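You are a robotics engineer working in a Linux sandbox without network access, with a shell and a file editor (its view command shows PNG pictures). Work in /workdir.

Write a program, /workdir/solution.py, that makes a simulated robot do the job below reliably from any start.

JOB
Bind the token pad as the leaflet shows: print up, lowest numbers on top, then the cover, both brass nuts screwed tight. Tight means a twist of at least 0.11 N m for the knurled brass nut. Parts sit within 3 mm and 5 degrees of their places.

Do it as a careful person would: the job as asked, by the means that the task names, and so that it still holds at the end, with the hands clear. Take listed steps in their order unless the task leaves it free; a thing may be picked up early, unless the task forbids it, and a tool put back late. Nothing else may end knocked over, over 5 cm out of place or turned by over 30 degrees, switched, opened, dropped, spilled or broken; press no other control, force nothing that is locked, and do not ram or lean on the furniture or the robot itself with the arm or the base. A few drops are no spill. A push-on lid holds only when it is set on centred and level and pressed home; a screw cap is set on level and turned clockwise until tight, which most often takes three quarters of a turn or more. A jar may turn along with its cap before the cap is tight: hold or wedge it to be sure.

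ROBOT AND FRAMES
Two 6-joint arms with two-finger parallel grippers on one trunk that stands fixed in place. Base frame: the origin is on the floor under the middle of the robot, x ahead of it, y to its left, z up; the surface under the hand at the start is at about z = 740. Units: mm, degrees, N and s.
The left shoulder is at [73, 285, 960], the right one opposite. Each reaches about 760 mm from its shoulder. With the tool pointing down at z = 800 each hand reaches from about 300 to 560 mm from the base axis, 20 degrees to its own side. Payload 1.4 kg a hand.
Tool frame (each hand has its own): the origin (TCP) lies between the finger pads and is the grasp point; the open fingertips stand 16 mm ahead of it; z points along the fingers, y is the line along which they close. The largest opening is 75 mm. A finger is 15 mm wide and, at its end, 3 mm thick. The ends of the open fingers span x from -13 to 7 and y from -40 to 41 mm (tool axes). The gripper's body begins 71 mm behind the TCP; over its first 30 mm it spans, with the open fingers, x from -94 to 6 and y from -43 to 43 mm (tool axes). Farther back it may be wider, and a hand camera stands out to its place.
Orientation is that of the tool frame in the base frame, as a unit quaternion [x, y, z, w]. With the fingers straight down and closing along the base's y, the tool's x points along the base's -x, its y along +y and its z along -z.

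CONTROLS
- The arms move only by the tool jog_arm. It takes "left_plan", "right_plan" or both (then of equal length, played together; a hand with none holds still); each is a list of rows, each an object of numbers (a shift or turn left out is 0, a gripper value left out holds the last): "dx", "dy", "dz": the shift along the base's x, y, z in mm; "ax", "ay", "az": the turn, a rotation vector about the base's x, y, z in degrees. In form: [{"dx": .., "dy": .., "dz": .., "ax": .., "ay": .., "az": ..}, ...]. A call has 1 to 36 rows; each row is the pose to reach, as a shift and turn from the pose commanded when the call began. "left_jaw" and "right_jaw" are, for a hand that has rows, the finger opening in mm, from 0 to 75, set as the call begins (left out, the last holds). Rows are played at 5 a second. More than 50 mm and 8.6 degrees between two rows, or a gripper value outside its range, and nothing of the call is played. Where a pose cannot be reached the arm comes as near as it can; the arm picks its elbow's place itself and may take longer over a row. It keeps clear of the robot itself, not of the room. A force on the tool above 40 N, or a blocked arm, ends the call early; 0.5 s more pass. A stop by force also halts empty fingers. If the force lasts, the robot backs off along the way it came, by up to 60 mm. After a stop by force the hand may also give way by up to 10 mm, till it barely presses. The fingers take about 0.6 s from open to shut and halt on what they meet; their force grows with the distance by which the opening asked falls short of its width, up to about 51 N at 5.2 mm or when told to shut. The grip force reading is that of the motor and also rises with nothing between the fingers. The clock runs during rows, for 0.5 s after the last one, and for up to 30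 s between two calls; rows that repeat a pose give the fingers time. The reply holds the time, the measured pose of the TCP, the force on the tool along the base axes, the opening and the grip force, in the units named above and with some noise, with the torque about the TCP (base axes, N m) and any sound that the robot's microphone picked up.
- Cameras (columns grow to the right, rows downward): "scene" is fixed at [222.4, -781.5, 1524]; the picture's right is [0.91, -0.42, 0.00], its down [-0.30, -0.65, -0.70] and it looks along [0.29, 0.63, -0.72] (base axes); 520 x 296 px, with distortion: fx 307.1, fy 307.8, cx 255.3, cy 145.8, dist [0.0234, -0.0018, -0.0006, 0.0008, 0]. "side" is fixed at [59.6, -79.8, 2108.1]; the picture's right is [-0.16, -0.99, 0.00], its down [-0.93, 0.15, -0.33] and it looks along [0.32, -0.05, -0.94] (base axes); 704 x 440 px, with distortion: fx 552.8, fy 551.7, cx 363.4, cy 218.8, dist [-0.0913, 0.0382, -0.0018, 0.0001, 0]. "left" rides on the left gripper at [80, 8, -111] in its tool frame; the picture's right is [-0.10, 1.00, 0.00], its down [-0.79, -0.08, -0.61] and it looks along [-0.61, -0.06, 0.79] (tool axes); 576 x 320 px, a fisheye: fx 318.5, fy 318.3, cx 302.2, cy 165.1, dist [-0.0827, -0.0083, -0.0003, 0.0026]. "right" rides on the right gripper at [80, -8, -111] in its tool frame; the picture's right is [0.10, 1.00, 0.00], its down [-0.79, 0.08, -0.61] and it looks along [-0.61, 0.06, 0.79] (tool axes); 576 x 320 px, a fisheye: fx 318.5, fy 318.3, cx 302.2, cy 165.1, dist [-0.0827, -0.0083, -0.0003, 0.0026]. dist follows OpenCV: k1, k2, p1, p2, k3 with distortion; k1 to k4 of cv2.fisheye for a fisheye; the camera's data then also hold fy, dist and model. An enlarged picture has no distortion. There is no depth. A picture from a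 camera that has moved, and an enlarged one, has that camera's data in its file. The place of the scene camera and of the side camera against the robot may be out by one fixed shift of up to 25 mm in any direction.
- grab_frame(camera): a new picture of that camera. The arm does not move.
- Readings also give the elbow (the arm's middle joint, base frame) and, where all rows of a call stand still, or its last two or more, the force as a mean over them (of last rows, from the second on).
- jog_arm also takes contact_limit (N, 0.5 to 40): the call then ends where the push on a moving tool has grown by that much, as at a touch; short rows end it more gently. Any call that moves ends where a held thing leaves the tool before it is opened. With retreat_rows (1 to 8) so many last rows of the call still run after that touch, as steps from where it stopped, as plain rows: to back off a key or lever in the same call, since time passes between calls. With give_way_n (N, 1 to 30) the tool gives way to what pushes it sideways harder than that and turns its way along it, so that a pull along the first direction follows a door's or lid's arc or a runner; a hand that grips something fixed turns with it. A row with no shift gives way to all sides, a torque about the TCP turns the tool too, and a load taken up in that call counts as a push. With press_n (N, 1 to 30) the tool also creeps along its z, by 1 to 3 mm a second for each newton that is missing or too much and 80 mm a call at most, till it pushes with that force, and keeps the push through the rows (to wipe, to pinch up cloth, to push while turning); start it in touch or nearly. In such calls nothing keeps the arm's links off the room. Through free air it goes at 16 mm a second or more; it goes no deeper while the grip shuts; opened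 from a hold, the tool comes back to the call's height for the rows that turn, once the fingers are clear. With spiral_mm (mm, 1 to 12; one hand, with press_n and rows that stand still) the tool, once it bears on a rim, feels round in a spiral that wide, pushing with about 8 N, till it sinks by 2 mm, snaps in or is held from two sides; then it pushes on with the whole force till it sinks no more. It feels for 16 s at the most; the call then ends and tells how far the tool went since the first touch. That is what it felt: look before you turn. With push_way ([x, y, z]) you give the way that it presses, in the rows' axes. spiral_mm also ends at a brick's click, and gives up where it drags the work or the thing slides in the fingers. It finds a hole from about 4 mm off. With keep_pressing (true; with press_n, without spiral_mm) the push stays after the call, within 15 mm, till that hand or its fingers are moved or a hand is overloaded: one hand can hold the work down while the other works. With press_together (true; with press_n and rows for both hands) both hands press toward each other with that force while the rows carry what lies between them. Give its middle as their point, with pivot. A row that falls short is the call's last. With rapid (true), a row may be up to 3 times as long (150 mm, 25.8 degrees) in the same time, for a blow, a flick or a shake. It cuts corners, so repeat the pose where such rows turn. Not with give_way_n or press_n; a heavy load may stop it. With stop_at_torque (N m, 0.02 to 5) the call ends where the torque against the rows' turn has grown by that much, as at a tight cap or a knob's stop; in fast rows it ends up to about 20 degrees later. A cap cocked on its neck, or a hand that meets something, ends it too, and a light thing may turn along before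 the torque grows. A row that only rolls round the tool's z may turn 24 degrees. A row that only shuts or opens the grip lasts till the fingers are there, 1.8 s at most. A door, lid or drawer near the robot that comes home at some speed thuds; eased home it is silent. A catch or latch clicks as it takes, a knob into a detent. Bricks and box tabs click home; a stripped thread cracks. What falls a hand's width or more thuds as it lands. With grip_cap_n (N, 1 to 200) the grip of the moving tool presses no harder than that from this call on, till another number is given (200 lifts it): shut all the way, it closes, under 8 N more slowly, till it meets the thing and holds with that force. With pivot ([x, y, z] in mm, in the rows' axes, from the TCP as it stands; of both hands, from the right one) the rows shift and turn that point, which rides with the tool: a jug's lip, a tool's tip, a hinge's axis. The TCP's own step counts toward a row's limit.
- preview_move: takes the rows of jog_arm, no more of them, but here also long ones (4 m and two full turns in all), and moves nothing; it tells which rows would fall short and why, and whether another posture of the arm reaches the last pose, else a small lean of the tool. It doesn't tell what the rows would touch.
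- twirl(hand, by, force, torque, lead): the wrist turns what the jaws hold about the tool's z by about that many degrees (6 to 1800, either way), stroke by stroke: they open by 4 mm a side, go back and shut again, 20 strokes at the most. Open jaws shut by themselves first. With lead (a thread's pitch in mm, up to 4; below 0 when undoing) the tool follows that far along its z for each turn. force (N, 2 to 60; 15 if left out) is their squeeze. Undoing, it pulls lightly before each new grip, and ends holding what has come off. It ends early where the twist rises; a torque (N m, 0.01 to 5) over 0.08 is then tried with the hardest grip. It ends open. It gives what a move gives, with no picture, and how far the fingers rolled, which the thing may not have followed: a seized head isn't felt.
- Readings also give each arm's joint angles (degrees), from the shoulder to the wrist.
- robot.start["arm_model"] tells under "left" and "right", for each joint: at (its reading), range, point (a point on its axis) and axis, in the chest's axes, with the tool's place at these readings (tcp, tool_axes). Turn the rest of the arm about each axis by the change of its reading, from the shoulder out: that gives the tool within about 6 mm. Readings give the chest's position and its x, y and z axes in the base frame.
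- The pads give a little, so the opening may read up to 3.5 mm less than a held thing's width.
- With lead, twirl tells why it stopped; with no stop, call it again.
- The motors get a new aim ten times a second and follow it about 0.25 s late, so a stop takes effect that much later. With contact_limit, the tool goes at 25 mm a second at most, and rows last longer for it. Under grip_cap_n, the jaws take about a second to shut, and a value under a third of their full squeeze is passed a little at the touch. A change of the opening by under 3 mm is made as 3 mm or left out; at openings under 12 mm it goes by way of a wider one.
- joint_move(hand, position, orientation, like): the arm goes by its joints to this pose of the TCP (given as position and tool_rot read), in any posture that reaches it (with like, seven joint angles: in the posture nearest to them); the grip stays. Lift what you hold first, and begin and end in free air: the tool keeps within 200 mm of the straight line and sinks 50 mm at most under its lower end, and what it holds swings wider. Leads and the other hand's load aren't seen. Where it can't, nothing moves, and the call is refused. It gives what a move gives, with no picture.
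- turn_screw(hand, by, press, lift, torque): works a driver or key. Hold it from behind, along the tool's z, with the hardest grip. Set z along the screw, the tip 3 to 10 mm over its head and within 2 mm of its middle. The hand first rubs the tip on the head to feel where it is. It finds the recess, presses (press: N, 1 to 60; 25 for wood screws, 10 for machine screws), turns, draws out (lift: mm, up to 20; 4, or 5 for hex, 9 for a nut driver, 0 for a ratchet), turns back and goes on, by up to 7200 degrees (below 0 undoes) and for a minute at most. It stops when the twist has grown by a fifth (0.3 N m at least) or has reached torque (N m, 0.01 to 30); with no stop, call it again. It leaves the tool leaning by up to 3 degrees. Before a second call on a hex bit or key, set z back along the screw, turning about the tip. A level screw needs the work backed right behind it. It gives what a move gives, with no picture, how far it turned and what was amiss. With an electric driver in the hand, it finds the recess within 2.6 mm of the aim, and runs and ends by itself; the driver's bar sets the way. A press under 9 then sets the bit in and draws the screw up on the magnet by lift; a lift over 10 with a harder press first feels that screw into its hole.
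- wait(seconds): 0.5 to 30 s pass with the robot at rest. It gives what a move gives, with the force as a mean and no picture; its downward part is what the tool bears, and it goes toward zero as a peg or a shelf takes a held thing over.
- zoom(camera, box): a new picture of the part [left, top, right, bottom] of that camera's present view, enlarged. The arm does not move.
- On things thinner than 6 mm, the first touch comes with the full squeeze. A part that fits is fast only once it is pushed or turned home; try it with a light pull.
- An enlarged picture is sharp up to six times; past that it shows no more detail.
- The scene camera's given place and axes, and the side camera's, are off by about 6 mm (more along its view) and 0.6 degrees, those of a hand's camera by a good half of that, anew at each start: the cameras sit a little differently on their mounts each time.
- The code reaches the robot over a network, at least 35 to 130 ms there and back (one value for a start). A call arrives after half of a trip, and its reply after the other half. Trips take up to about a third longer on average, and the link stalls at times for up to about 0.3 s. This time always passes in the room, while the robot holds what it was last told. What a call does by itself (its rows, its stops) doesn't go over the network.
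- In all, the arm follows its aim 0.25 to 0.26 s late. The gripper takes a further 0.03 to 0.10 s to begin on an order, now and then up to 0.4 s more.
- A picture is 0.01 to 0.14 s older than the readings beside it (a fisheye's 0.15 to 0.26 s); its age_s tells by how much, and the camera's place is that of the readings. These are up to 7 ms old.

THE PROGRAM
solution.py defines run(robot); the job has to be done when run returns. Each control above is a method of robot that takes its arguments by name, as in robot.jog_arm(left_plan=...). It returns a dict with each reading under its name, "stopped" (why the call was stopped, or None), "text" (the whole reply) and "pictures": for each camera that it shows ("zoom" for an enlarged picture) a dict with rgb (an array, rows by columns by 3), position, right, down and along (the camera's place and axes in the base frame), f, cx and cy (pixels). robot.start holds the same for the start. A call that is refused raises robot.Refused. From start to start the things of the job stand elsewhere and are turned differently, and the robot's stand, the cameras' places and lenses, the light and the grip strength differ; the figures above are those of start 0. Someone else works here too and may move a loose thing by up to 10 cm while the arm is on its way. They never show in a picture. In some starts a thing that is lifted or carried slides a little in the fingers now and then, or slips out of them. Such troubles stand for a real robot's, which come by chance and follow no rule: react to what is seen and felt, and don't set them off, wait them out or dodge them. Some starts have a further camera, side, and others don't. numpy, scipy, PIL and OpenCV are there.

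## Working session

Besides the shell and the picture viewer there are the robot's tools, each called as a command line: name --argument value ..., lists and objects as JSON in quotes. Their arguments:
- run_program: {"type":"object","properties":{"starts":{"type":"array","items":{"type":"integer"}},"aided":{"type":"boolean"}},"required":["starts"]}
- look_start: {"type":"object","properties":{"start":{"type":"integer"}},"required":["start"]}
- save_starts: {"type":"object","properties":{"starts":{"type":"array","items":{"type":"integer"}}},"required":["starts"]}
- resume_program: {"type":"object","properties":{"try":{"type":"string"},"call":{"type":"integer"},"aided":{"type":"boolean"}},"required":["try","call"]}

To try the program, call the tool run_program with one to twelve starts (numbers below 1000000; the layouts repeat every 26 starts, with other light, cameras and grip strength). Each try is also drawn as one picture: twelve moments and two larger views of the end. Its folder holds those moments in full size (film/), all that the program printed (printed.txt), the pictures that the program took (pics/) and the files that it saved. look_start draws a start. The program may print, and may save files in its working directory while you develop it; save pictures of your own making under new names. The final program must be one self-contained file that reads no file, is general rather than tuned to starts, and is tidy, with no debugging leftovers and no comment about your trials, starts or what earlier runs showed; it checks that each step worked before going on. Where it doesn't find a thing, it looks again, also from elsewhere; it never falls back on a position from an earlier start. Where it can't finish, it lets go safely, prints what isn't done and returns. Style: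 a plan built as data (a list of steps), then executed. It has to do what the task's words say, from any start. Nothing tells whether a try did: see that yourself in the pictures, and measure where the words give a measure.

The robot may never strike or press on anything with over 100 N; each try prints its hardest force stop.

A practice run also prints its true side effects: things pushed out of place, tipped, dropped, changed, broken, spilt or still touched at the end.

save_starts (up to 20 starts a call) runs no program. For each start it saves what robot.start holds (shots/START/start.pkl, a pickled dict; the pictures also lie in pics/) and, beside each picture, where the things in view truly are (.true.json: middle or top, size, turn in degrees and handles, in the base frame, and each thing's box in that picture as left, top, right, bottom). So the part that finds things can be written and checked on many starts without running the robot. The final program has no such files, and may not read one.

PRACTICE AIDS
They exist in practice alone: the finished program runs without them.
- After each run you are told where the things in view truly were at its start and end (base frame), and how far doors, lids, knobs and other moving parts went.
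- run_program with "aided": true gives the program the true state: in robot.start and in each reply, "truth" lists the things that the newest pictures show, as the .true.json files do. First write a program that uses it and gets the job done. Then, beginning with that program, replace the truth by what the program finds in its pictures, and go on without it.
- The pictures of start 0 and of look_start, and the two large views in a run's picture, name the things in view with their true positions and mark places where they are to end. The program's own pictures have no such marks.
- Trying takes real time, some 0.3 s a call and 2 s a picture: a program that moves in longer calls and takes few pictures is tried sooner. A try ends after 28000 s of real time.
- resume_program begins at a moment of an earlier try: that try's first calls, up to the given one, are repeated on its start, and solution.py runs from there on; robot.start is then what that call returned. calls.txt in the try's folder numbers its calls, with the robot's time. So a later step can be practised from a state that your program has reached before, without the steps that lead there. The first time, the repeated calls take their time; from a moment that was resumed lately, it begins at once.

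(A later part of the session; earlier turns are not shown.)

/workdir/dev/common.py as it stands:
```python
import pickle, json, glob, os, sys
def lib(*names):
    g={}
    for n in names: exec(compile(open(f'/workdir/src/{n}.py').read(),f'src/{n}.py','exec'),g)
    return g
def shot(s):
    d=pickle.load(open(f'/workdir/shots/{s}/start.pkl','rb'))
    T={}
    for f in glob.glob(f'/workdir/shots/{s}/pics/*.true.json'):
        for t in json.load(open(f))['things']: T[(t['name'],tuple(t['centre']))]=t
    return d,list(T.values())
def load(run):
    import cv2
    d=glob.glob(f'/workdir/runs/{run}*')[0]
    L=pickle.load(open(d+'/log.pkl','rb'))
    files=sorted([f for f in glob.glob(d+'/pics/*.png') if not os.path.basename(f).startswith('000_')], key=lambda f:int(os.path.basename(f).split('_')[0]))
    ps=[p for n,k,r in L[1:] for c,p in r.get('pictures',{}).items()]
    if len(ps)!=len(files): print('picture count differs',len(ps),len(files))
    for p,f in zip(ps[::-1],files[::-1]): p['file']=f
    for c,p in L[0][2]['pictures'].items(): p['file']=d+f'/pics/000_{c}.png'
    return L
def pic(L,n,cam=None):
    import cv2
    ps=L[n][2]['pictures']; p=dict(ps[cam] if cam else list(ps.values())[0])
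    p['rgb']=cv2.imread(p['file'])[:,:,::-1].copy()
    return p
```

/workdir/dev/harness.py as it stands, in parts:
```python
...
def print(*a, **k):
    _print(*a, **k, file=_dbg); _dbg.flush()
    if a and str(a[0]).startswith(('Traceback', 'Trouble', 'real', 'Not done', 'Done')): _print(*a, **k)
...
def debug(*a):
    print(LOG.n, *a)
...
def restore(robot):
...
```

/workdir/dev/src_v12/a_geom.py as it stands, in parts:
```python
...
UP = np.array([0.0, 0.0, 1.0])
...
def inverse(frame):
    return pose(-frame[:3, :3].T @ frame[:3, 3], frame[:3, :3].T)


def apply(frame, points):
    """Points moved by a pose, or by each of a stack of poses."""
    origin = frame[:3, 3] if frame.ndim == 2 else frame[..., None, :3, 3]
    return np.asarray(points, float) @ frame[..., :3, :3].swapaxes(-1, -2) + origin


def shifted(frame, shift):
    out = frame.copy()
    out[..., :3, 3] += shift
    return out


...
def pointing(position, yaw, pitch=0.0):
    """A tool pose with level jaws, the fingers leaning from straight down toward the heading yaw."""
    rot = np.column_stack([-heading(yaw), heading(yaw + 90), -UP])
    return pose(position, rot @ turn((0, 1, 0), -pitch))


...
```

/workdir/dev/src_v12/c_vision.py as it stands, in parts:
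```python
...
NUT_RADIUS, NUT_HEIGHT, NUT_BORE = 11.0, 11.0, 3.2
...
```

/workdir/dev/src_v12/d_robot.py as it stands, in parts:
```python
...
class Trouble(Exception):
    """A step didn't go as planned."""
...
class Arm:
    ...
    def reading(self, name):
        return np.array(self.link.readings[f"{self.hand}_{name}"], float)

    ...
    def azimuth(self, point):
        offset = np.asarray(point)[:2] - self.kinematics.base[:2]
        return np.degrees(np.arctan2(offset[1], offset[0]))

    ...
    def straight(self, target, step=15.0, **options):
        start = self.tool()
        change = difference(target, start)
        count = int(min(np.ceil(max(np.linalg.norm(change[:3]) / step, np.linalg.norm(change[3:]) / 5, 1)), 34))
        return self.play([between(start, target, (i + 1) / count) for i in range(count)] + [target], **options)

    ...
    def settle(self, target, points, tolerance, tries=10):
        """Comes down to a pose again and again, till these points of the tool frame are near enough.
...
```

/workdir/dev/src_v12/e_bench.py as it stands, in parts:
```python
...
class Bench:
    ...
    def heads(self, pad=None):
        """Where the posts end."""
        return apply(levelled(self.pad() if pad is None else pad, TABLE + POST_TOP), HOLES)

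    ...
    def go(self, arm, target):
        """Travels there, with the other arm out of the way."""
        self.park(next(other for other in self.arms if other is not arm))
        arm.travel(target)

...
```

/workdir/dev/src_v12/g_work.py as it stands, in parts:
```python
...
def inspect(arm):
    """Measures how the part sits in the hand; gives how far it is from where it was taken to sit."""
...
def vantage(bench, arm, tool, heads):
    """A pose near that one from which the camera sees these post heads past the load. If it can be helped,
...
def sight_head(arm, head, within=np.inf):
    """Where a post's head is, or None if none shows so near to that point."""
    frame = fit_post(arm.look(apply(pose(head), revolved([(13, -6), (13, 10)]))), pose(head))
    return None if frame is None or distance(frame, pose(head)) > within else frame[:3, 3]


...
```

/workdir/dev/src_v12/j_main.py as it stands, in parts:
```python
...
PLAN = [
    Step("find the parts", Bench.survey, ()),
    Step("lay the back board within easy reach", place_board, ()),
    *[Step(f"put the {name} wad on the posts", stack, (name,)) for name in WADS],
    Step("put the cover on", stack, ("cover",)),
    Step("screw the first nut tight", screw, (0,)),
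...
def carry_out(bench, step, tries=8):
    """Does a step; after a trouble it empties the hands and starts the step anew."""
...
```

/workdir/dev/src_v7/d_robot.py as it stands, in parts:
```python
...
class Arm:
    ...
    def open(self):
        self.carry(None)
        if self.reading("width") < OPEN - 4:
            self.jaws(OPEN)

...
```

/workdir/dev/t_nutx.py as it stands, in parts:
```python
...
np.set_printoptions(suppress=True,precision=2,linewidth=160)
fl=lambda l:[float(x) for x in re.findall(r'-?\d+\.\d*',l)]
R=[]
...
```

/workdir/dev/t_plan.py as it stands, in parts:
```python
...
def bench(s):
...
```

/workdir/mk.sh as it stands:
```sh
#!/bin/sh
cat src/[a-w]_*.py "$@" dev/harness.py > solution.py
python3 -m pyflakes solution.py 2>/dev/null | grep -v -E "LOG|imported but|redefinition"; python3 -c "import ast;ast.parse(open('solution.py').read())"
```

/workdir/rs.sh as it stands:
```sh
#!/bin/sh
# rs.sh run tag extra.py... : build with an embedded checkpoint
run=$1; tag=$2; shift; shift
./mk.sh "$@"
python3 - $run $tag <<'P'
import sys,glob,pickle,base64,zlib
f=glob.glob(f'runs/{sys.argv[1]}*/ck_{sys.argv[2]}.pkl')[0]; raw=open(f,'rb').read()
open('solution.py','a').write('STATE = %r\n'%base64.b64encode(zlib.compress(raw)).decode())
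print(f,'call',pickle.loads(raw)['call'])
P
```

run_program --starts '[106,107,108,109,110,111,112,113,114,115,116,117]'

```text
start 106: the program ran to its end; ended at 1556 s after 926 calls; force stops 0; side effects: none; picture: runs/083_start106/film.png
truly, at the start (base frame, mm): back board middle [316.0, -337.0, 767.0], turned 105.0 degrees; blue token wad middle [452.0, -141.0, 745.0], turned 34.0 degrees; green token wad middle [487.0, -300.0, 745.0], turned -138.0 degrees; yellow token wad middle [472.0, 51.0, 745.0], turned -65.0 degrees; pink token wad middle [638.0, -367.0, 745.0], turned -108.0 degrees; red pad cover middle [628.0, -160.0, 755.0], turned -111.0 degrees; knurled brass nut middle [564.0, 122.0, 745.0], turned -25.0 degrees; knurled brass nut middle [568.0, -490.0, 745.0], turned 15.0 degrees
truly, at the end (base frame, mm): back board middle [327.0, -326.0, 767.0], turned 95.0 degrees; blue token wad middle [328.0, -327.0, 749.0], turned 95.0 degrees; green token wad middle [328.0, -327.0, 759.0], turned 95.0 degrees; yellow token wad middle [328.0, -327.0, 769.0], turned 95.0 degrees; pink token wad middle [328.0, -327.0, 779.0], turned 95.0 degrees; red pad cover middle [328.0, -327.0, 785.0], turned 95.0 degrees; knurled brass nut middle [306.0, -276.0, 792.0], turned -51.0 degrees; knurled brass nut middle [315.0, -380.0, 792.0], turned -71.0 degrees; cover rest middle [628.0, -160.0, 747.0], turned -111.0 degrees
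Trouble: the nut isn't where it was
Done: the pad is bound
real 1619 calls 926

start 107: the program ran to its end; ended at 1681 s after 958 calls; force stops 0; side effects: none; picture: runs/083_start107/film.png
truly, at the start (base frame, mm): back board middle [437.0, -53.0, 767.0], turned 28.0 degrees; blue token wad middle [600.0, 133.0, 745.0], turned 114.0 degrees; green token wad middle [434.0, -371.0, 745.0], turned -137.0 degrees; yellow token wad middle [424.0, 179.0, 745.0], turned 168.0 degrees; pink token wad middle [593.0, -268.0, 745.0], turned 118.0 degrees; red pad cover middle [582.0, -77.0, 755.0], turned -104.0 degrees; knurled brass nut middle [504.0, 326.0, 745.0], turned 44.0 degrees; knurled brass nut middle [368.0, -251.0, 745.0], turned -129.0 degrees; cover rest middle [582.0, -77.0, 747.0], turned -104.0 degrees
truly, at the end (base frame, mm): back board middle [417.0, -61.0, 767.0], turned 98.0 degrees; blue token wad middle [416.0, -61.0, 749.0], turned 98.0 degrees; green token wad middle [417.0, -60.0, 759.0], turned 99.0 degrees; yellow token wad middle [417.0, -60.0, 769.0], turned 99.0 degrees; pink token wad middle [417.0, -60.0, 779.0], turned 99.0 degrees; red pad cover middle [417.0, -60.0, 785.0], turned 99.0 degrees; knurled brass nut middle [393.0, -12.0, 792.0], turned -43.0 degrees; knurled brass nut middle [408.0, -115.0, 792.0], turned -24.0 degrees
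Trouble: the blue isn't where it was
Done: the pad is bound
real 1767 calls 958

start 108: the program ran to its end; ended at 1407 s after 856 calls; force stops 0; side effects: none; picture: runs/083_start108/film.png
truly, at the start (base frame, mm): back board middle [306.0, -128.0, 767.0], turned -129.0 degrees; blue token wad middle [628.0, 156.0, 745.0], turned -88.0 degrees; green token wad middle [553.0, -471.0, 745.0], turned 143.0 degrees; yellow token wad middle [435.0, 115.0, 745.0], turned 90.0 degrees; pink token wad middle [576.0, -175.0, 745.0], turned 118.0 degrees; red pad cover middle [610.0, -10.0, 755.0], turned -90.0 degrees; knurled brass nut middle [457.0, 386.0, 745.0], turned 126.0 degrees; knurled brass nut middle [457.0, -80.0, 745.0], turned -7.0 degrees; cover rest middle [610.0, -10.0, 747.0], turned -90.0 degrees
truly, at the end (base frame, mm): back board middle [323.0, -114.0, 767.0], turned -138.0 degrees; blue token wad middle [323.0, -115.0, 749.0], turned -138.0 degrees; green token wad middle [322.0, -114.0, 759.0], turned -138.0 degrees; yellow token wad middle [322.0, -114.0, 769.0], turned -138.0 degrees; pink token wad middle [323.0, -114.0, 779.0], turned -138.0 degrees; red pad cover middle [323.0, -114.0, 785.0], turned -138.0 degrees; knurled brass nut middle [295.0, -162.0, 792.0], turned -106.0 degrees; knurled brass nut middle [373.0, -92.0, 792.0], turned -47.0 degrees
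Trouble: the nut slipped from the right hand
Done: the pad is bound
real 1539 calls 856

start 109: the program ran to its end; ended at 1766 s after 990 calls; force stops 0; side effects: none; picture: runs/083_start109/film.png
truly, at the start (base frame, mm): back board middle [401.0, -98.0, 767.0], turned 176.0 degrees; blue token wad middle [661.0, 211.0, 745.0], turned -8.0 degrees; green token wad middle [552.0, -244.0, 745.0], turned -176.0 degrees; yellow token wad middle [383.0, 189.0, 745.0], turned 125.0 degrees; pink token wad middle [506.0, -500.0, 745.0], turned 9.0 degrees; red pad cover middle [573.0, 6.0, 755.0], turned -59.0 degrees; knurled brass nut middle [675.0, 294.0, 745.0], turned -161.0 degrees; knurled brass nut middle [520.0, -178.0, 745.0], turned -29.0 degrees
truly, at the end (base frame, mm): back board middle [453.0, -60.0, 767.0], turned 99.0 degrees; blue token wad middle [453.0, -61.0, 749.0], turned 99.0 degrees; green token wad middle [454.0, -60.0, 759.0], turned 99.0 degrees; yellow token wad middle [454.0, -60.0, 769.0], turned 99.0 degrees; pink token wad middle [454.0, -60.0, 779.0], turned 99.0 degrees; red pad cover middle [454.0, -60.0, 785.0], turned 99.0 degrees; knurled brass nut middle [428.0, -11.0, 792.0], turned -140.0 degrees; knurled brass nut middle [445.0, -114.0, 792.0], turned -136.0 degrees
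Trouble: the blue slipped from the right hand
Trouble: the blue slipped from the right hand
Done: the pad is bound
real 1796 calls 990

start 110: the program ran to its end; ended at 1761 s after 1010 calls; force stops 0; side effects: none; picture: runs/083_start110/film.png
truly, at the start (base frame, mm): back board middle [480.0, -13.0, 767.0], turned 172.0 degrees; blue token wad middle [525.0, 298.0, 745.0], turned -128.0 degrees; green token wad middle [345.0, -125.0, 745.0], turned -98.0 degrees; yellow token wad middle [348.0, 117.0, 745.0], turned -135.0 degrees; pink token wad middle [599.0, -290.0, 745.0], turned -52.0 degrees; red pad cover middle [634.0, 21.0, 755.0], turned -103.0 degrees; knurled brass nut middle [570.0, 187.0, 745.0], turned -154.0 degrees; knurled brass nut middle [509.0, -147.0, 745.0], turned 101.0 degrees; cover rest middle [634.0, 21.0, 747.0], turned -103.0 degrees
truly, at the end (base frame, mm): back board middle [461.0, 44.0, 767.0], turned 36.0 degrees; blue token wad middle [461.0, 43.0, 749.0], turned 36.0 degrees; green token wad middle [462.0, 43.0, 759.0], turned 36.0 degrees; yellow token wad middle [461.0, 43.0, 769.0], turned 36.0 degrees; pink token wad middle [461.0, 43.0, 779.0], turned 36.0 degrees; red pad cover middle [461.0, 43.0, 785.0], turned 36.0 degrees; knurled brass nut middle [409.0, 26.0, 792.0], turned -41.0 degrees; knurled brass nut middle [493.0, 88.0, 792.0], turned 31.0 degrees
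Trouble: the yellow slipped from the left hand
Trouble: the pink slipped from the right hand
Trouble: the nut slipped from the left hand
Done: the pad is bound
real 1762 calls 1010

start 111: the program ran to its end; ended at 1743 s after 1009 calls; force stops 0; side effects: none; picture: runs/083_start111/film.png
truly, at the start (base frame, mm): back board middle [545.0, -218.0, 767.0], turned -58.0 degrees; blue token wad middle [693.0, 317.0, 745.0], turned -72.0 degrees; green token wad middle [459.0, -35.0, 745.0], turned -54.0 degrees; yellow token wad middle [543.0, 173.0, 745.0], turned -139.0 degrees; pink token wad middle [415.0, -384.0, 745.0], turned 84.0 degrees; red pad cover middle [578.0, -26.0, 755.0], turned -87.0 degrees; knurled brass nut middle [390.0, 358.0, 745.0], turned 106.0 degrees; knurled brass nut middle [610.0, -364.0, 745.0], turned -57.0 degrees
truly, at the end (base frame, mm): back board middle [450.0, -210.0, 767.0], turned 5.0 degrees; blue token wad middle [449.0, -209.0, 749.0], turned 5.0 degrees; green token wad middle [450.0, -210.0, 759.0], turned 5.0 degrees; yellow token wad middle [449.0, -210.0, 769.0], turned 5.0 degrees; pink token wad middle [450.0, -210.0, 779.0], turned 5.0 degrees; red pad cover middle [450.0, -210.0, 785.0], turned 5.0 degrees; knurled brass nut middle [500.0, -188.0, 792.0], turned 95.0 degrees; knurled brass nut middle [396.0, -197.0, 792.0], turned -60.0 degrees
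Trouble: the posts can't be made out
Trouble: the green isn't where it was
Done: the pad is bound
real 1739 calls 1009

start 112: the program ran to its end; ended at 1706 s after 1007 calls; force stops 0; side effects: none; picture: runs/083_start112/film.png
truly, at the start (base frame, mm): back board middle [374.0, -71.0, 767.0], turned -126.0 degrees; blue token wad middle [528.0, 329.0, 745.0], turned 178.0 degrees; green token wad middle [395.0, -280.0, 745.0], turned 41.0 degrees; yellow token wad middle [345.0, 124.0, 745.0], turned -80.0 degrees; pink token wad middle [636.0, -545.0, 745.0], turned 127.0 degrees; red pad cover middle [520.0, -50.0, 755.0], turned -106.0 degrees; knurled brass nut middle [560.0, 108.0, 745.0], turned 23.0 degrees; knurled brass nut middle [502.0, -366.0, 745.0], turned -48.0 degrees; cover rest middle [520.0, -50.0, 747.0], turned -106.0 degrees
truly, at the end (base frame, mm): back board middle [306.0, -12.0, 767.0], turned -137.0 degrees; blue token wad middle [306.0, -11.0, 749.0], turned -136.0 degrees; green token wad middle [306.0, -12.0, 759.0], turned -136.0 degrees; yellow token wad middle [306.0, -11.0, 769.0], turned -136.0 degrees; pink token wad middle [306.0, -11.0, 779.0], turned -136.0 degrees; red pad cover middle [306.0, -11.0, 785.0], turned -136.0 degrees; knurled brass nut middle [355.0, 12.0, 792.0], turned -128.0 degrees; knurled brass nut middle [280.0, -60.0, 792.0], turned -43.0 degrees
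Trouble: the green slipped from the right hand
Trouble: the yellow slipped from the left hand
Done: the pad is bound
real 1801 calls 1007

start 113: the program ran to its end; ended at 1547 s after 890 calls; force stops 0; side effects: none; picture: runs/083_start113/film.png
truly, at the start (base frame, mm): back board middle [509.0, -59.0, 767.0], turned 99.0 degrees; blue token wad middle [540.0, 213.0, 745.0], turned 31.0 degrees; green token wad middle [416.0, -325.0, 745.0], turned -174.0 degrees; yellow token wad middle [364.0, -122.0, 745.0], turned -157.0 degrees; pink token wad middle [656.0, -317.0, 745.0], turned -78.0 degrees; red pad cover middle [618.0, -6.0, 755.0], turned -74.0 degrees; knurled brass nut middle [345.0, 94.0, 745.0], turned -20.0 degrees; knurled brass nut middle [480.0, -182.0, 745.0], turned 54.0 degrees; cover rest middle [618.0, -6.0, 747.0], turned -74.0 degrees
truly, at the end (base frame, mm): back board middle [346.0, 8.0, 767.0], turned 28.0 degrees; blue token wad middle [346.0, 8.0, 749.0], turned 28.0 degrees; green token wad middle [345.0, 8.0, 759.0], turned 28.0 degrees; yellow token wad middle [346.0, 8.0, 769.0], turned 28.0 degrees; pink token wad middle [346.0, 8.0, 779.0], turned 28.0 degrees; red pad cover middle [345.0, 8.0, 785.0], turned 28.0 degrees; knurled brass nut middle [292.0, -1.0, 792.0], turned -72.0 degrees; knurled brass nut middle [384.0, 48.0, 792.0], turned 156.0 degrees
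Trouble: the blue slipped from the left hand
Trouble: the cover slipped from the left hand
Done: the pad is bound
real 1603 calls 890

start 114: the program ran to its end; ended at 1438 s after 818 calls; force stops 0; side effects: none; picture: runs/083_start114/film.png
truly, at the start (base frame, mm): back board middle [576.0, -226.0, 767.0], turned -127.0 degrees; blue token wad middle [321.0, 37.0, 745.0], turned -40.0 degrees; green token wad middle [324.0, -187.0, 745.0], turned 150.0 degrees; yellow token wad middle [274.0, 238.0, 745.0], turned -125.0 degrees; pink token wad middle [368.0, -422.0, 745.0], turned -163.0 degrees; red pad cover middle [555.0, 58.0, 755.0], turned -93.0 degrees; knurled brass nut middle [481.0, -26.0, 745.0], turned -72.0 degrees; knurled brass nut middle [482.0, -250.0, 745.0], turned 176.0 degrees; cover rest middle [555.0, 58.0, 747.0], turned -93.0 degrees
truly, at the end (base frame, mm): back board middle [440.0, -140.0, 767.0], turned 137.0 degrees; blue token wad middle [440.0, -141.0, 749.0], turned 137.0 degrees; green token wad middle [441.0, -141.0, 759.0], turned 137.0 degrees; yellow token wad middle [441.0, -141.0, 769.0], turned 137.0 degrees; pink token wad middle [441.0, -141.0, 779.0], turned 137.0 degrees; red pad cover middle [441.0, -141.0, 785.0], turned 137.0 degrees; knurled brass nut middle [437.0, -72.0, 745.0], turned 132.0 degrees; knurled brass nut middle [467.0, -188.0, 792.0], turned -55.0 degrees
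Trouble: the nut isn't on its post
Trouble: a nut lay against a post
Trouble: the nut isn't where it was
Trouble: the nut isn't where it was
Trouble: the nut isn't where it was
Trouble: the nut isn't where it was
Trouble: the nut isn't where it was
Trouble: the nut isn't where it was
Not done: screw the second nut tight
real 1375 calls 818

start 115: the program ran to its end; ended at 2036 s after 1190 calls; force stops 0; side effects: none; picture: runs/083_start115/film.png
truly, at the start (base frame, mm): back board middle [426.0, -150.0, 767.0], turned -3.0 degrees; blue token wad middle [647.0, 250.0, 745.0], turned -86.0 degrees; green token wad middle [433.0, -289.0, 745.0], turned -25.0 degrees; yellow token wad middle [436.0, 142.0, 745.0], turned -37.0 degrees; pink token wad middle [449.0, -25.0, 745.0], turned 100.0 degrees; red pad cover middle [642.0, 16.0, 755.0], turned -124.0 degrees; knurled brass nut middle [502.0, 298.0, 745.0], turned 61.0 degrees; knurled brass nut middle [637.0, -139.0, 745.0], turned 114.0 degrees; cover rest middle [642.0, 16.0, 747.0], turned -124.0 degrees
truly, at the end (base frame, mm): back board middle [441.0, -149.0, 767.0], turned -22.0 degrees; blue token wad middle [440.0, -150.0, 749.0], turned -22.0 degrees; green token wad middle [441.0, -149.0, 759.0], turned -21.0 degrees; yellow token wad middle [440.0, -150.0, 769.0], turned -22.0 degrees; pink token wad middle [440.0, -149.0, 779.0], turned -22.0 degrees; red pad cover middle [440.0, -149.0, 785.0], turned -22.0 degrees; knurled brass nut middle [495.0, -153.0, 792.0], turned -15.0 degrees; knurled brass nut middle [399.0, -114.0, 792.0], turned 65.0 degrees
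Trouble: the yellow is nowhere to be seen
Trouble: the yellow is nowhere to be seen
Trouble: the yellow is nowhere to be seen
Trouble: the yellow has slid to the fingers' ends
Trouble: the yellow has slid to the fingers' ends
Trouble: the pink slipped from the right hand
Trouble: the cover slipped from the right hand
Trouble: the cover slipped from the right hand
Done: the pad is bound
real 1991 calls 1190

start 116: the program ran to its end; ended at 1942 s after 1095 calls; force stops 0; side effects: none; picture: runs/083_start116/film.png
truly, at the start (base frame, mm): back board middle [336.0, 1.0, 767.0], turned 27.0 degrees; blue token wad middle [597.0, 194.0, 745.0], turned -41.0 degrees; green token wad middle [425.0, -122.0, 745.0], turned -169.0 degrees; yellow token wad middle [402.0, 300.0, 745.0], turned 76.0 degrees; pink token wad middle [609.0, -202.0, 745.0], turned 81.0 degrees; red pad cover middle [602.0, 26.0, 755.0], turned -79.0 degrees; knurled brass nut middle [516.0, 16.0, 745.0], turned -52.0 degrees; knurled brass nut middle [543.0, -395.0, 745.0], turned -86.0 degrees; cover rest middle [602.0, 26.0, 747.0], turned -79.0 degrees
truly, at the end (base frame, mm): back board middle [332.0, 9.0, 767.0], turned 13.0 degrees; blue token wad middle [332.0, 9.0, 749.0], turned 13.0 degrees; green token wad middle [332.0, 9.0, 759.0], turned 13.0 degrees; yellow token wad middle [332.0, 9.0, 769.0], turned 13.0 degrees; pink token wad middle [332.0, 9.0, 779.0], turned 13.0 degrees; red pad cover middle [332.0, 9.0, 785.0], turned 13.0 degrees; knurled brass nut middle [278.0, 14.0, 792.0], turned -22.0 degrees; knurled brass nut middle [379.0, 37.0, 792.0], turned 60.0 degrees
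Trouble: the cover slipped from the left hand
Trouble: the cover slipped from the right hand
Trouble: the nut isn't on its post
Done: the pad is bound
real 1920 calls 1095

start 117: the program ran to its end; ended at 1537 s after 908 calls; force stops 0; side effects: none; picture: runs/083_start117/film.png
truly, at the start (base frame, mm): back board middle [472.0, -68.0, 767.0], turned 180.0 degrees; blue token wad middle [498.0, 115.0, 745.0], turned 0.0 degrees; green token wad middle [334.0, -229.0, 745.0], turned -180.0 degrees; yellow token wad middle [322.0, 166.0, 745.0], turned 9.0 degrees; pink token wad middle [663.0, -285.0, 745.0], turned 140.0 degrees; red pad cover middle [614.0, -112.0, 755.0], turned -97.0 degrees; knurled brass nut middle [499.0, 210.0, 745.0], turned -6.0 degrees; knurled brass nut middle [441.0, -155.0, 745.0], turned 78.0 degrees; cover rest middle [614.0, -112.0, 747.0], turned -97.0 degrees
truly, at the end (base frame, mm): back board middle [385.0, -26.0, 767.0], turned 106.0 degrees; blue token wad middle [385.0, -26.0, 749.0], turned 106.0 degrees; green token wad middle [385.0, -26.0, 759.0], turned 106.0 degrees; yellow token wad middle [385.0, -26.0, 769.0], turned 106.0 degrees; pink token wad middle [385.0, -26.0, 779.0], turned 106.0 degrees; red pad cover middle [385.0, -26.0, 785.0], turned 106.0 degrees; knurled brass nut middle [355.0, 20.0, 792.0], turned -35.0 degrees; knurled brass nut middle [383.0, -80.0, 792.0], turned 166.0 degrees
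Done: the pad is bound
real 1601 calls 908
```

```bash
cd /workdir; n=$(grep -n "CHECKPOINT first7" runs/083_start114/dbg.txt | cut -d: -f1); tail -n +$n runs/083_start114/dbg.txt | grep -v -E " cal |settle|fit cover" | cut -c1-150 | head -56
```

```text
617 CHECKPOINT first7 617
622 round [ 466.21 -189.33  797.84] tilt 0.0 score 0.78 found 0.81 err 0.082
622 on post 0 [-0.03  0.29  9.9 ]
627 stance 0.86 0
627 round [482.8  -28.54 749.14] tilt 0.0 score 0.86 found 1.0 err 0.091
627 move nut True right 26 grip [0.  0.  8.5] 300 0 to [ 390.34 -119.42  806.  ] 120 stance 0
631 stance 0.83 0
631 round [482.21 -26.88 747.84] tilt 0.0 score 0.83 found 0.92 err 0.078
634 stance 0.9 0
634 round [481.99 -26.94 749.57] tilt 0.0 score 0.9 found 0.99 err 0.092
635 at grasp [-0.82 -1.04 -1.52  0.12  0.42 -0.05] [-7.6 -4.5 -0.1]
636 shut [-0.04 -0.15 -2.64  0.06  0.32  0.11] 20.2 55.6
638 round [481.79 -26.45 749.77] tilt 0.0 score 0.92 found 0.74 err 0.056
642 round [479.75 -28.46 825.33] tilt 0.97 score 0.9 found 0.81 err 0.056
642 inhand [ 0.38  0.06  0.04  0.1  -0.06  0.  ]
646 round [ 381.67 -108.88  833.18] tilt 0.77 score 0.82 found 0.61 err 0.067
646 inhand [ 0.16 -0.17 -2.12 -0.11  0.03  0.  ]
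647 round [ 389.93 -119.55  795.  ] tilt 0.0 score 0.94 found 1.0 err 0.043
653 round [ 390.   -121.38  811.54] tilt 0.2 score 0.79 found 0.62 err 0.061
653 inhand [-0.23  0.21  0.31 -0.   -0.    0.  ]
654 RESULT nut [-0.67 -0.33  2.33] [0.  0.1 3.4]
656 stroke 156 0.43 [ 389.57 -116.76  803.37] 811.1 19.2 [-1.  -0.7  5.2] [-0.04 -0.05  0.07]
661 round [ 381.94 -104.55  806.49] tilt 0.0 score 0.47 found 0.36 err 0.239
Trouble: the nut isn't on its post
668 round [ 465.15 -189.35  800.15] tilt 0.0 score 0.79 found 0.76 err 0.102
668 on post 0 [-0.03  0.44 10.85]
669 round [ 384.63 -104.62  798.22] tilt 0.0 score 0.44 found 0.54 err 0.408
669 on post 1 [-6.03  5.21 10.91]
669 nudge right [ 383.67 -114.81  799.  ] [-0.83  0.56  0.  ]
675 drag [-19.89  13.43   0.  ] [-23.95  14.79  -1.7 ] [ 1.9  0.8 -0.3]
Trouble: a nut lay against a post
683 round [ 464.61 -189.26  800.43] tilt 0.0 score 0.81 found 0.79 err 0.1
683 on post 0 [-0.01  0.15 10.27]
688 stance 0.85 0
688 round [424.86 -57.45 752.6 ] tilt 0.0 score 0.85 found 0.79 err 0.298
688 move nut True right 0 grip [0.  0.  8.5] 80 0 to [ 390.37 -118.81  806.  ] 40 stance 0
692 stance 0.78 0.88
692 round [424.1  -58.82 748.66] tilt 90.0 score 0.88 found 1.0 err 0.104
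Trouble: the nut isn't where it was
697 round [ 465.27 -189.61  799.59] tilt 0.0 score 0.8 found 0.67 err 0.088
697 on post 0 [-0.02  0.15 10.45]
700 stance 0.54 0.74
700 round [424.82 -58.28 747.58] tilt 90.0 score 0.74 found 0.79 err 0.116
700 nudge right [421.91 -54.09 757.94] [ 0.26 -0.97  0.  ]
706 drag [  6.21 -23.18   0.  ] [  4.1  -28.26  -5.28] [ 1.8  2.1 -0.7]
711 stance 0.07 0.08
715 stance 0.84 0
715 round [429.45 -78.88 748.41] tilt 0.0 score 0.8 found 0.99 err 0.12
716 stance 0.89 0
716 round [429.25 -78.75 749.14] tilt 0.0 score 0.89 found 1.0 err 0.109
716 slide nut left 52 grip [ 0.45 -0.77 11.63] 55 by [19.15 16.07  0.  ] [ 1.54 25.92]
721 rub [ 3.96 -3.91 -2.82 -1.27 -1.11 -0.22] [-1.3  0.5  1.9]
722 drag [19.15 16.07 -0.  ] [20.55 19.71 -3.71] [-1.4  0.6  1.8]
729 stance 0.71 0.64
729 round [436.06 -72.89 751.15] tilt 0.0 score 0.57 found 0.68 err 0.076
730 stance 0.67 0.64
```

```bash
cd /workdir && n=$(grep -n "Trouble: the nut isn't on its post" runs/083_start116/dbg.txt | cut -d: -f1); sed -n "$((n-22)),$((n+12))p" runs/083_start116/dbg.txt | grep -v -E " cal |fit cover" | cut -c1-150
```

```text
833 shut [ 0.17  0.02 -1.56  0.06  0.13  0.13] 20.4 50.0
835 round [ 546.31 -398.86  751.05] tilt 0.0 score 0.86 found 0.68 err 0.116
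839 round [ 544.2  -398.43  827.08] tilt 0.81 score 0.88 found 0.75 err 0.105
839 inhand [-0.15  0.11 -0.27 -0.    0.    0.  ]
843 round [356.67  44.77 826.51] tilt 0.41 score 0.68 found 0.51 err 0.11
843 inhand [ 0.28 -0.22 -1.14  0.   -0.    0.  ]
844 round [368.53  33.44 795.  ] tilt 0.0 score 0.95 found 1.0 err 0.048
845 settle True [-1.01 -0.36 -0.38]
846 settle False [ 0.45  0.46 -0.14]
847 settle False [0.8  0.71 0.13]
848 settle False [-0.54 -0.6  -0.82]
849 settle False [-0.08 -0.75  0.46]
850 settle False [-0.22 -0.21 -0.43]
852 round [368.68  31.69 810.71] tilt 0.47 score 0.67 found 0.5 err 0.049
852 inhand [ 0.35 -0.05 -0.75 -0.   -0.    0.  ]
853 RESULT nut [0.61 0.64 4.19] [-0.8 -1.2  2.5]
855 stroke 156 0.43 [366.84  33.55 803.37] 811.4 19.2 [5.3 3.5 5.2] [-0.08  0.01  0.08]
860 round [362.19  36.06 804.16] tilt 0.0 score 0.6 found 0.67 err 0.195
864 regrip [-5.01  2.85  0.  ] [0.43 0.33 0.41] 19.5
866 stroke 179 0.93 [372.26  40.41 802.87] 815.9 19.5 [6.9 4.5 5.3] [-0.09 -0.01  0.05]
871 round [373.95  43.4  799.31] tilt 0.0 score 0.72 found 0.57 err 0.323
874 regrip [0.08 1.5  0.  ] [0.91 0.72 0.19] 19.6
Trouble: the nut isn't on its post
886 round [267.39   4.25 800.56] tilt 0.0 score 0.75 found 0.76 err 0.022
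886 on post 0 [ 0.37  0.11 13.49]
890 stance 0.86 0
890 round [368.25 118.97 750.82] tilt 0.0 score 0.86 found 0.97 err 0.118
890 move nut True left 0 grip [0.  0.  8.5] 20 0 to [366.71  33.76 806.  ] 0 stance 0
893 stance 0.86 0
893 round [367.71 118.78 750.54] tilt 0.0 score 0.79 found 0.75 err 0.135
896 stance 0.86 0
896 round [368.76 119.5  748.56] tilt 0.0 score 0.86 found 0.82 err 0.174
897 at grasp [-0.06 -0.34  0.74 -0.01 -0.15  0.16] [0.  0.7 0.8]
```

```bash
cd /workdir && awk '$1>=729' runs/083_start114/dbg.txt | grep -E "^7[2-7]" | grep -v -E " cal |settle|fit cover|on post| 46[45]\." | cut -c1-130 | head -20; cd dev; python3 v2.py 083_start114 4 0.5 1.3 646 653 661 669 716 730 733 736
```

```text
729 stance 0.71 0.64
729 round [436.06 -72.89 751.15] tilt 0.0 score 0.57 found 0.68 err 0.076
730 stance 0.67 0.64
730 round [436.13 -72.85 750.94] tilt 0.0 score 0.54 found 0.68 err 0.088
730 move nut True right 4 grip [0.  0.  8.5] 40 0 to [ 390.5  -119.16  806.  ] 40 stance 0
733 stance 0.77 0.75
733 round [436.1  -73.55 751.16] tilt 0.0 score 0.65 found 0.72 err 0.089
736 stance 0.37 0.34
745 stance 0.54 0.51
749 stance 0.84 0
749 round [436.82 -73.12 749.26] tilt 0.0 score 0.84 found 0.94 err 0.098
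749 move nut True right 5 grip [0.  0.  8.5] 40 0 to [ 390.64 -119.01  806.  ] 40 stance 0
753 stance 0.79 0.79
753 round [436.04 -73.5  751.43] tilt 0.0 score 0.68 found 0.72 err 0.09
756 stance 0.39 0.36
762 round [ 466.14 -189.39  797.64] tilt 0.0 score 0.8 found 0.78 err 0.1
765 stance 0.54 0.51
769 stance 0.85 0
769 round [436.92 -73.03 748.54] tilt 0.0 score 0.85 found 0.96 err 0.086
769 move nut True right 5 grip [0.  0.  8.5] 40 0 to [ 390.46 -119.19  806.  ] 40 stance 0
```

View /workdir/dev/t.png

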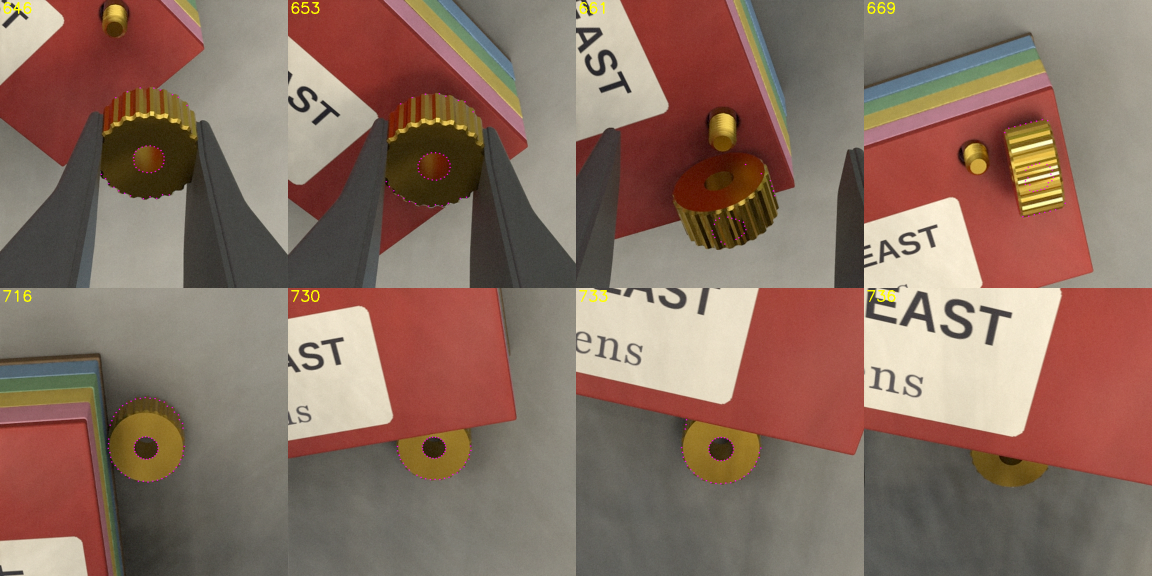

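```bash
cd /workdir/dev && cat > t_slides.py <<'P'
from v2 import *
import re
np.set_printoptions(suppress=True,precision=1,linewidth=170)
fl=lambda l:[float(x) for x in re.findall(r'-?\d+\.\d*',l)]
S=[]
for f in sorted(glob.glob('../runs/0[6-8]*/dbg.txt')):
    T=open(f).read().splitlines(); run=f.split('/')[2]; L=None
    for i,l in enumerate(T[:-1]):
        if ' inhand ' in l and ' fit ' in T[i-1] and 'RESULT' not in T[i+1] and 'FAIL' not in T[i-2]:
            v=np.array(fl(l))
            if np.linalg.norm(v[:3])>1.6: S.append(v)
        if 'RESULT nut' in l:
            j=max(k for k in range(i) if ' shut ' in T[k])
            sl=sum(fl(x)[2] for x in T[j:i] if ' inhand ' in x)
            bad=any('Trouble' in x for x in T[i+1:i+9])
            if abs(sl)>1.3 or bad:
                L=L or pickle.load(open(f.replace('dbg.txt','log.pkl'),'rb'))
                inh=np.array([apply(inverse(L[int(x.split()[0])][2]['view']['tool']),fl(x)[:3]) for x in T[j:i] if ' round ' in x and ' 795.  ]' not in x])
                print(run,round(sl,1),'z',fl(l)[2],'x',inh[:,0],'z',inh[:,2],'BAD'*bad)
S=np.array(S); print(len(S)); print(S[:26])
P
python3 t_slides.py
```

```text
064_start64 -2.3 z 4.68 x [-1.4 -1.4 -0.1  3.5] z [9.6 9.9 9.7 5.3] 
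070_start93 -1.3 z 2.15 x [-0.2 -0.6  0.3  0.5] z [4.8 5.3 6.1 5.4] 
070_start93 -3.6 z 2.68 x [-0.1 -1.  -0.8 -0.1 -0.5] z [4.6 5.5 7.2 8.  8.6] 
073_start104 -0.1 z 1.5 x [-1.3 -1.6 -1.2 -0.8] z [5.7 6.5 5.6 4.9] BAD
073_start97 -2.5 z 2.45 x [-1.3 -1.7 -1.1  0.7 -0.4] z [8.3 9.3 9.5 8.4 8.8] 
077_start104 -1.0 z 1.6 x [1.6 1.5 2.  1.7 2.1] z [4.  4.5 3.9 5.2 4.3] BAD
083_start114 -1.8 z 2.33 x [-0.2 -0.5  1.8  2.1] z [7.1 7.2 5.8 5.5] BAD
083_start116 -2.2 z 4.19 x [-0.   0.  -0.4  1.4] z [6.9 7.1 8.8 7. ] BAD
147
[[ -0.5   2.2  -0.1   0.1   0.1   0.2]
 [-11.4   9.4   1.4  -0.3  -0.4  -2.2]
 [  2.2   2.2   0.1  -0.   -0.1  -0.2]
 [ -2.2  -2.8  -0.6   0.4   0.1   0.5]
 [  1.7   0.4   0.9  -0.3   0.   -0.2]
 [ -3.6  -0.4  -0.2  -0.3   0.   -0.5]
 [  1.8   0.1   0.4  -0.   -0.1   0.3]
 [ -0.7  -1.6  -0.6   0.2  -0.1  -0.1]
 [ 11.3   3.9  -0.3   0.1  -1.    6.4]
 [  2.2  -0.9  -0.2   0.1  -0.   -0.1]
 [ -2.   -1.2  -0.1   0.3  -0.1   0.1]
 [  2.4   0.4  -0.3   0.4   0.1   0.2]
 [  1.6   0.2   0.1   0.2  -0.1  -0.3]
 [ -0.8   1.5  -0.   -0.5  -0.1   0.5]
 [ 15.4   4.8  -0.1  -0.7  -0.2   8.3]
 [  1.9   0.5   0.2  -0.2  -0.1  -0.4]
 [ -1.5  -0.9  -0.5  -0.1   0.1   0.1]
 [ -4.8  -5.   -0.6  -1.6  -0.6 -12.8]
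 [ -0.7   1.5   0.4  -0.1  -0.   -0.2]
 [ -1.7  -0.4  -3.9   0.1  -4.5  -0.2]
 [  7.3   0.2  -0.1  -0.6  -0.2  -3.2]
 [  0.1   1.6   0.9   0.1  -0.3  -0. ]
 [ -9.9   1.2  -0.    0.2  -0.   -4.8]
 [ 12.2   5.   -0.1  -0.2  -0.2  -8.6]
 [  0.3  -0.   -2.1   0.2  -2.4   0.4]
 [ -0.3   0.1  -3.6   0.   -0.7  -0. ]]
```

```bash
cd /workdir/dev && python3 - <<'P'
import glob,re,numpy as np
np.set_printoptions(suppress=True,precision=1,linewidth=170)
fl=lambda l:[float(x) for x in re.findall(r'-?\d+\.\d*',l)]
S=[];N=[]
for f in sorted(glob.glob('../runs/0[4-8]*/dbg.txt')):
    T=open(f).read().splitlines(); k=0
    for i,l in enumerate(T[:-1]):
        if ' shut ' in l: k=0
        if 'RESULT' in l: k=-1
        if ' inhand ' in l:
            k+=1; v=np.array(fl(l))
            if k>1 and 'RESULT' not in T[i+1] and ' fit ' in T[i-1] and np.linalg.norm(v[:3])>1.3: S.append(v[[0,2,4]])
print(len(S)); print(' '.join(str(s) for s in S))
P
```

```text
79
[ 3.   2.7 -3.1] [-1.3  0.4 -0.2] [-0.1 -6.1  1.1] [-1.4 -0.3 -0. ] [ 0.3 -5.7  1.4] [ 1.1 -5.1  6.9] [-1.4 -1.2 -2.1] [ 1.7 -0.4  0. ] [ 0.1 -0.5  0.1] [-0.1  0.8 -0. ] [0.8 7.7 1.7] [-0.5 -2.7 -0.9] [ 0.1 -4.9  0.5] [ 0.4 -4.1 -3.4] [10.8 -6.1 -2.2] [-3.7  2.9  2.2] [ 0.7 -6.5 -1.2] [ 0.5 -2.5  0.4] [ 0.2 -4.4  0.7] [ 1.1 -5.1  0.8] [ 0.1 -2.6 -2.2] [-0.  -1.9 -3.3] [-0.3 -6.6  1.3] [ 0.3 -4.7  1.6] [1.  0.9 0.1] [-0.5 -0.1  0.1] [ 2.2  0.1 -0.1] [1.7 0.9 0. ] [-3.6 -0.2  0. ] [ 1.8  0.4 -0.1] [ 2.2 -0.2 -0. ] [ 0.3 -2.1 -2.4] [-0.3 -3.6 -0.7] [-1.8 -1.4 -2.5] [ 0.2 -5.4 -1.9] [-0.  -6.  -0.9] [ 0.1 -4.6 -0.4] [-1.6 -0.3  0.2] [-0.1 -4.9  3.6] [ 0.1 -3.4 -1.8] [ 0.1 -5.7  1.2] [-11.6  -2.3   0.7] [ 0.6 -0.1 -0.2] [-1.4 -0.4  0. ] [-27.9   3.6   4.4] [-0.2 -2.6 -0.7] [-6.7 -2.2  0.7] [ 0.6 -7.2 -1.5] [ 0.7 -5.2 -3.3] [ 0.4 -2.2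 -0.8] [-0.4 -4.7 -0.1] [0.1 3.  2.3] [-0.3 -2.8 -4.1] [-0.1 -6.2 -1.3] [-1.4  0.  -0.2] [-0.7 -5.2 -8.1] [-1.6  0.2  0.1] [-0.3 -3.8  2.9] [ 0.6 -4.7  1.7] [-0.6 -6.2 -1.6] [ 0.2 -6.7  1.4] [-1.1 -4.7 -3.4] [ 1.2  0.7 -0.2] [-1.9 -0.1  0.2] [ 2.5 -0.2  0.2] [-0.2 -0.5  0.1] [-0.   0.2 -0.1] [-1.1  0.2 -0.3] [-1.6 -0.3 -0.2] [-27.1   1.8   2.4] [-0.5 -4.6 -2.4] [-0.2 -2.   3.2] [-0.1 -3.9 -0.6] [-1.5 -9.2 -8.2] [2.  2.  5.7] [  4.1 -10.1  -4.9] [-3.4 10.4  4.8] [10.2  0.5 -2.2] [-0.1 -1.5  1.9]
```

```bash
cd /workdir && cat > dev/x36.py <<'P'

def set_nut(bench, arm, post):
    head = bench.heads()[post]
    tool = pointing(head, arm.azimuth(head) + 60)
    over = shifted(tool, head + (NUT_HEIGHT + 18) * UP - (tool @ arm.held)[:3, 3])
    bench.go(arm, vantage(bench, arm, over, head[None]))
    inspect(arm)
    seen = sight_head(arm, head, 8)
    def truth():
        r = LOG.grab_frame(camera=arm.hand)
        return [(t['name'][:4], t['centre'][2], t['tilt']) for t in r['truth'] if 'board' in t['name'] or 'nut' in t['name'] and t['centre'][2] > 794]
    for off in [(0, 6.5), (0, 0), (0, 6.5), (-1.4, 0), (0, -6.5), (1.4, 0), (-2.6, 0), (2.6, 0), (0, 1.4), (0, -1.4), (0, 2.6), (0, -2.6), (0, 6.5), (0, 0)]:
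        aim = seen + tool[:3, :2] @ off
        target = shifted(tool, aim + (NUT_HEIGHT + 4) * UP - (tool @ arm.held)[:3, 3])
        arm.settle(target, arm.held[None, :3, 3], 1.5 if abs(off[1]) > 5 else 0.5)
        before = (arm.tool() - target)[:3, 3] @ tool[:3, :3]
        arm.straight(shifted(arm.tool(), -12 * UP), 1.2)
        at = ((arm.tool() @ arm.held)[:3, 3] - seen) @ tool[:3, :3]
        z, f, t = arm.tool()[2, 3], arm.reading('wrist_force')[2], truth()
        arm.straight(shifted(arm.tool(), 12 * UP), 3)
        debug('TOUCH', off, 'hover', before, 'at', at[:2], 'z', round(z, 2), 'f', f, t, 'lifted', truth())
    raise Trouble('end')
def run(robot):
    b = restore(robot)
    carry_out(b, PLAN[8], 1)
P
./rs.sh 083_start114 first7 dev/x36.py
```

```text
runs/083_start114/ck_first7.pkl call 617
```

resume_program --try "083_start114" --call 617 --aided true

```text
start 114: the program ran to its end; ended at 1337 s after 127 calls; force stops 0; side effects: vr pad nut0 is still touched; picture: runs/084_start114/film.png
truly, at the start (base frame, mm): back board middle [576.0, -226.0, 767.0], turned -127.0 degrees; blue token wad middle [321.0, 37.0, 745.0], turned -40.0 degrees; green token wad middle [324.0, -187.0, 745.0], turned 150.0 degrees; yellow token wad middle [274.0, 238.0, 745.0], turned -125.0 degrees; pink token wad middle [368.0, -422.0, 745.0], turned -163.0 degrees; red pad cover middle [555.0, 58.0, 755.0], turned -93.0 degrees; knurled brass nut middle [481.0, -26.0, 745.0], turned -72.0 degrees; knurled brass nut middle [482.0, -250.0, 745.0], turned 176.0 degrees; cover rest middle [555.0, 58.0, 747.0], turned -93.0 degrees
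truly, at the end (base frame, mm): back board middle [430.0, -148.0, 767.0], turned 135.0 degrees; blue token wad middle [430.0, -149.0, 749.0], turned 135.0 degrees; green token wad middle [430.0, -149.0, 759.0], turned 135.0 degrees; yellow token wad middle [430.0, -149.0, 769.0], turned 135.0 degrees; pink token wad middle [430.0, -149.0, 779.0], turned 135.0 degrees; red pad cover middle [430.0, -149.0, 785.0], turned 135.0 degrees; knurled brass nut middle [390.0, -121.0, 800.0], turned 66.0 degrees; knurled brass nut middle [454.0, -197.0, 792.0], turned -56.0 degrees; cover rest middle [555.0, 58.0, 747.0], turned -93.0 degrees; leaflet middle [817.0, -59.0, 873.0], turned -87.0 degrees
Trouble: end
real 306 calls 127
```

```bash
cd /workdir && grep -E "TOUCH|inhand|Trouble" runs/084_start114/dbg.txt | tr -d "'" | cut -c1-200
```

```text
27 inhand [-0.34 -0.39  0.44 -0.   -0.01 -0.  ]
30 inhand [ 0.31  0.06 -0.56  0.   -0.   -0.  ]
37 TOUCH (0, 6.5) hover [ 0.78  0.56 -0.53] at [0.38 6.77] z 813.16 f 3.9 [(back, 767.0, 0), (knur, 800.0, 1)] lifted [(back, 767.0, 0), (knur, 800.0, 2)]
44 TOUCH (0, 0) hover [ 0.17 -0.02  0.25] at [-2.54  0.68] z 812.68 f 4.1 [(back, 767.0, 0), (knur, 799.0, 6)] lifted [(back, 767.0, 0), (knur, 799.0, 6)]
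50 TOUCH (0, 6.5) hover [ 0.64 -0.49 -1.79] at [0.84 6.86] z 813.41 f 3.4 [(back, 767.0, 0), (knur, 800.0, 5)] lifted [(back, 767.0, 0), (knur, 801.0, 5)]
60 TOUCH (-1.4, 0) hover [ 0.36 -0.07 -0.19] at [-1.39 -0.02] z 812.31 f 4.0 [(back, 767.0, 0), (knur, 799.0, 6)] lifted [(back, 767.0, 0), (knur, 800.0, 5)]
66 TOUCH (0, -6.5) hover [-0.52  0.15 -0.7 ] at [-0.71 -6.58] z 813.63 f 5.2 [(back, 767.0, 0), (knur, 800.0, 6)] lifted [(back, 767.0, 0), (knur, 800.0, 6)]
74 TOUCH (1.4, 0) hover [-0.22  0.24 -0.53] at [1.52 0.79] z 813.16 f 4.2 [(back, 767.0, 0), (knur, 800.0, 5)] lifted [(back, 767.0, 0), (knur, 800.0, 5)]
81 TOUCH (-2.6, 0) hover [ 0.05 -0.24 -1.08] at [-2.62 -0.78] z 813.59 f 4.7 [(back, 767.0, 0), (knur, 800.0, 6)] lifted [(back, 767.0, 0), (knur, 800.0, 6)]
87 TOUCH (2.6, 0) hover [-0.33  0.1  -0.96] at [ 2.61 -0.18] z 813.08 f 4.3 [(back, 767.0, 0), (knur, 800.0, 6)] lifted [(back, 767.0, 0), (knur, 800.0, 5)]
94 TOUCH (0, 1.4) hover [ 0.3  -0.26  0.08] at [-0.15  0.96] z 811.75 f 5.3 [(back, 768.0, 1), (knur, 798.0, 1)] lifted [(back, 768.0, 1), (knur, 798.0, 1)]
100 TOUCH (0, -1.4) hover [ 0.44 -0.22 -0.27] at [ 0.02 -1.67] z 813.59 f 4.4 [(back, 767.0, 0), (knur, 800.0, 1)] lifted [(back, 767.0, 0), (knur, 801.0, 0)]
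106 TOUCH (0, 2.6) hover [ 0.1  -0.23 -0.97] at [0.3  2.42] z 813.69 f 5.1 [(back, 767.0, 0), (knur, 800.0, 1)] lifted [(back, 767.0, 0), (knur, 800.0, 1)]
112 TOUCH (0, -2.6) hover [-0.36  0.18  0.24] at [ 0.4  -1.96] z 813.59 f 4.4 [(back, 767.0, 0), (knur, 800.0, 0)] lifted [(back, 767.0, 0), (knur, 801.0, 0)]
118 TOUCH (0, 6.5) hover [-0.15  0.01 -1.17] at [-0.67  5.35] z 813.8 f 4.7 [(back, 767.0, 0), (knur, 800.0, 1)] lifted [(back, 767.0, 0), (knur, 800.0, 1)]
127 TOUCH (0, 0) hover [-0.43 -0.11 -0.06] at [0.63 0.14] z 813.7 f 5.2 [(back, 767.0, 0), (knur, 800.0, 0)] lifted [(back, 767.0, 0), (knur, 800.0, 0)]
Trouble: end
```

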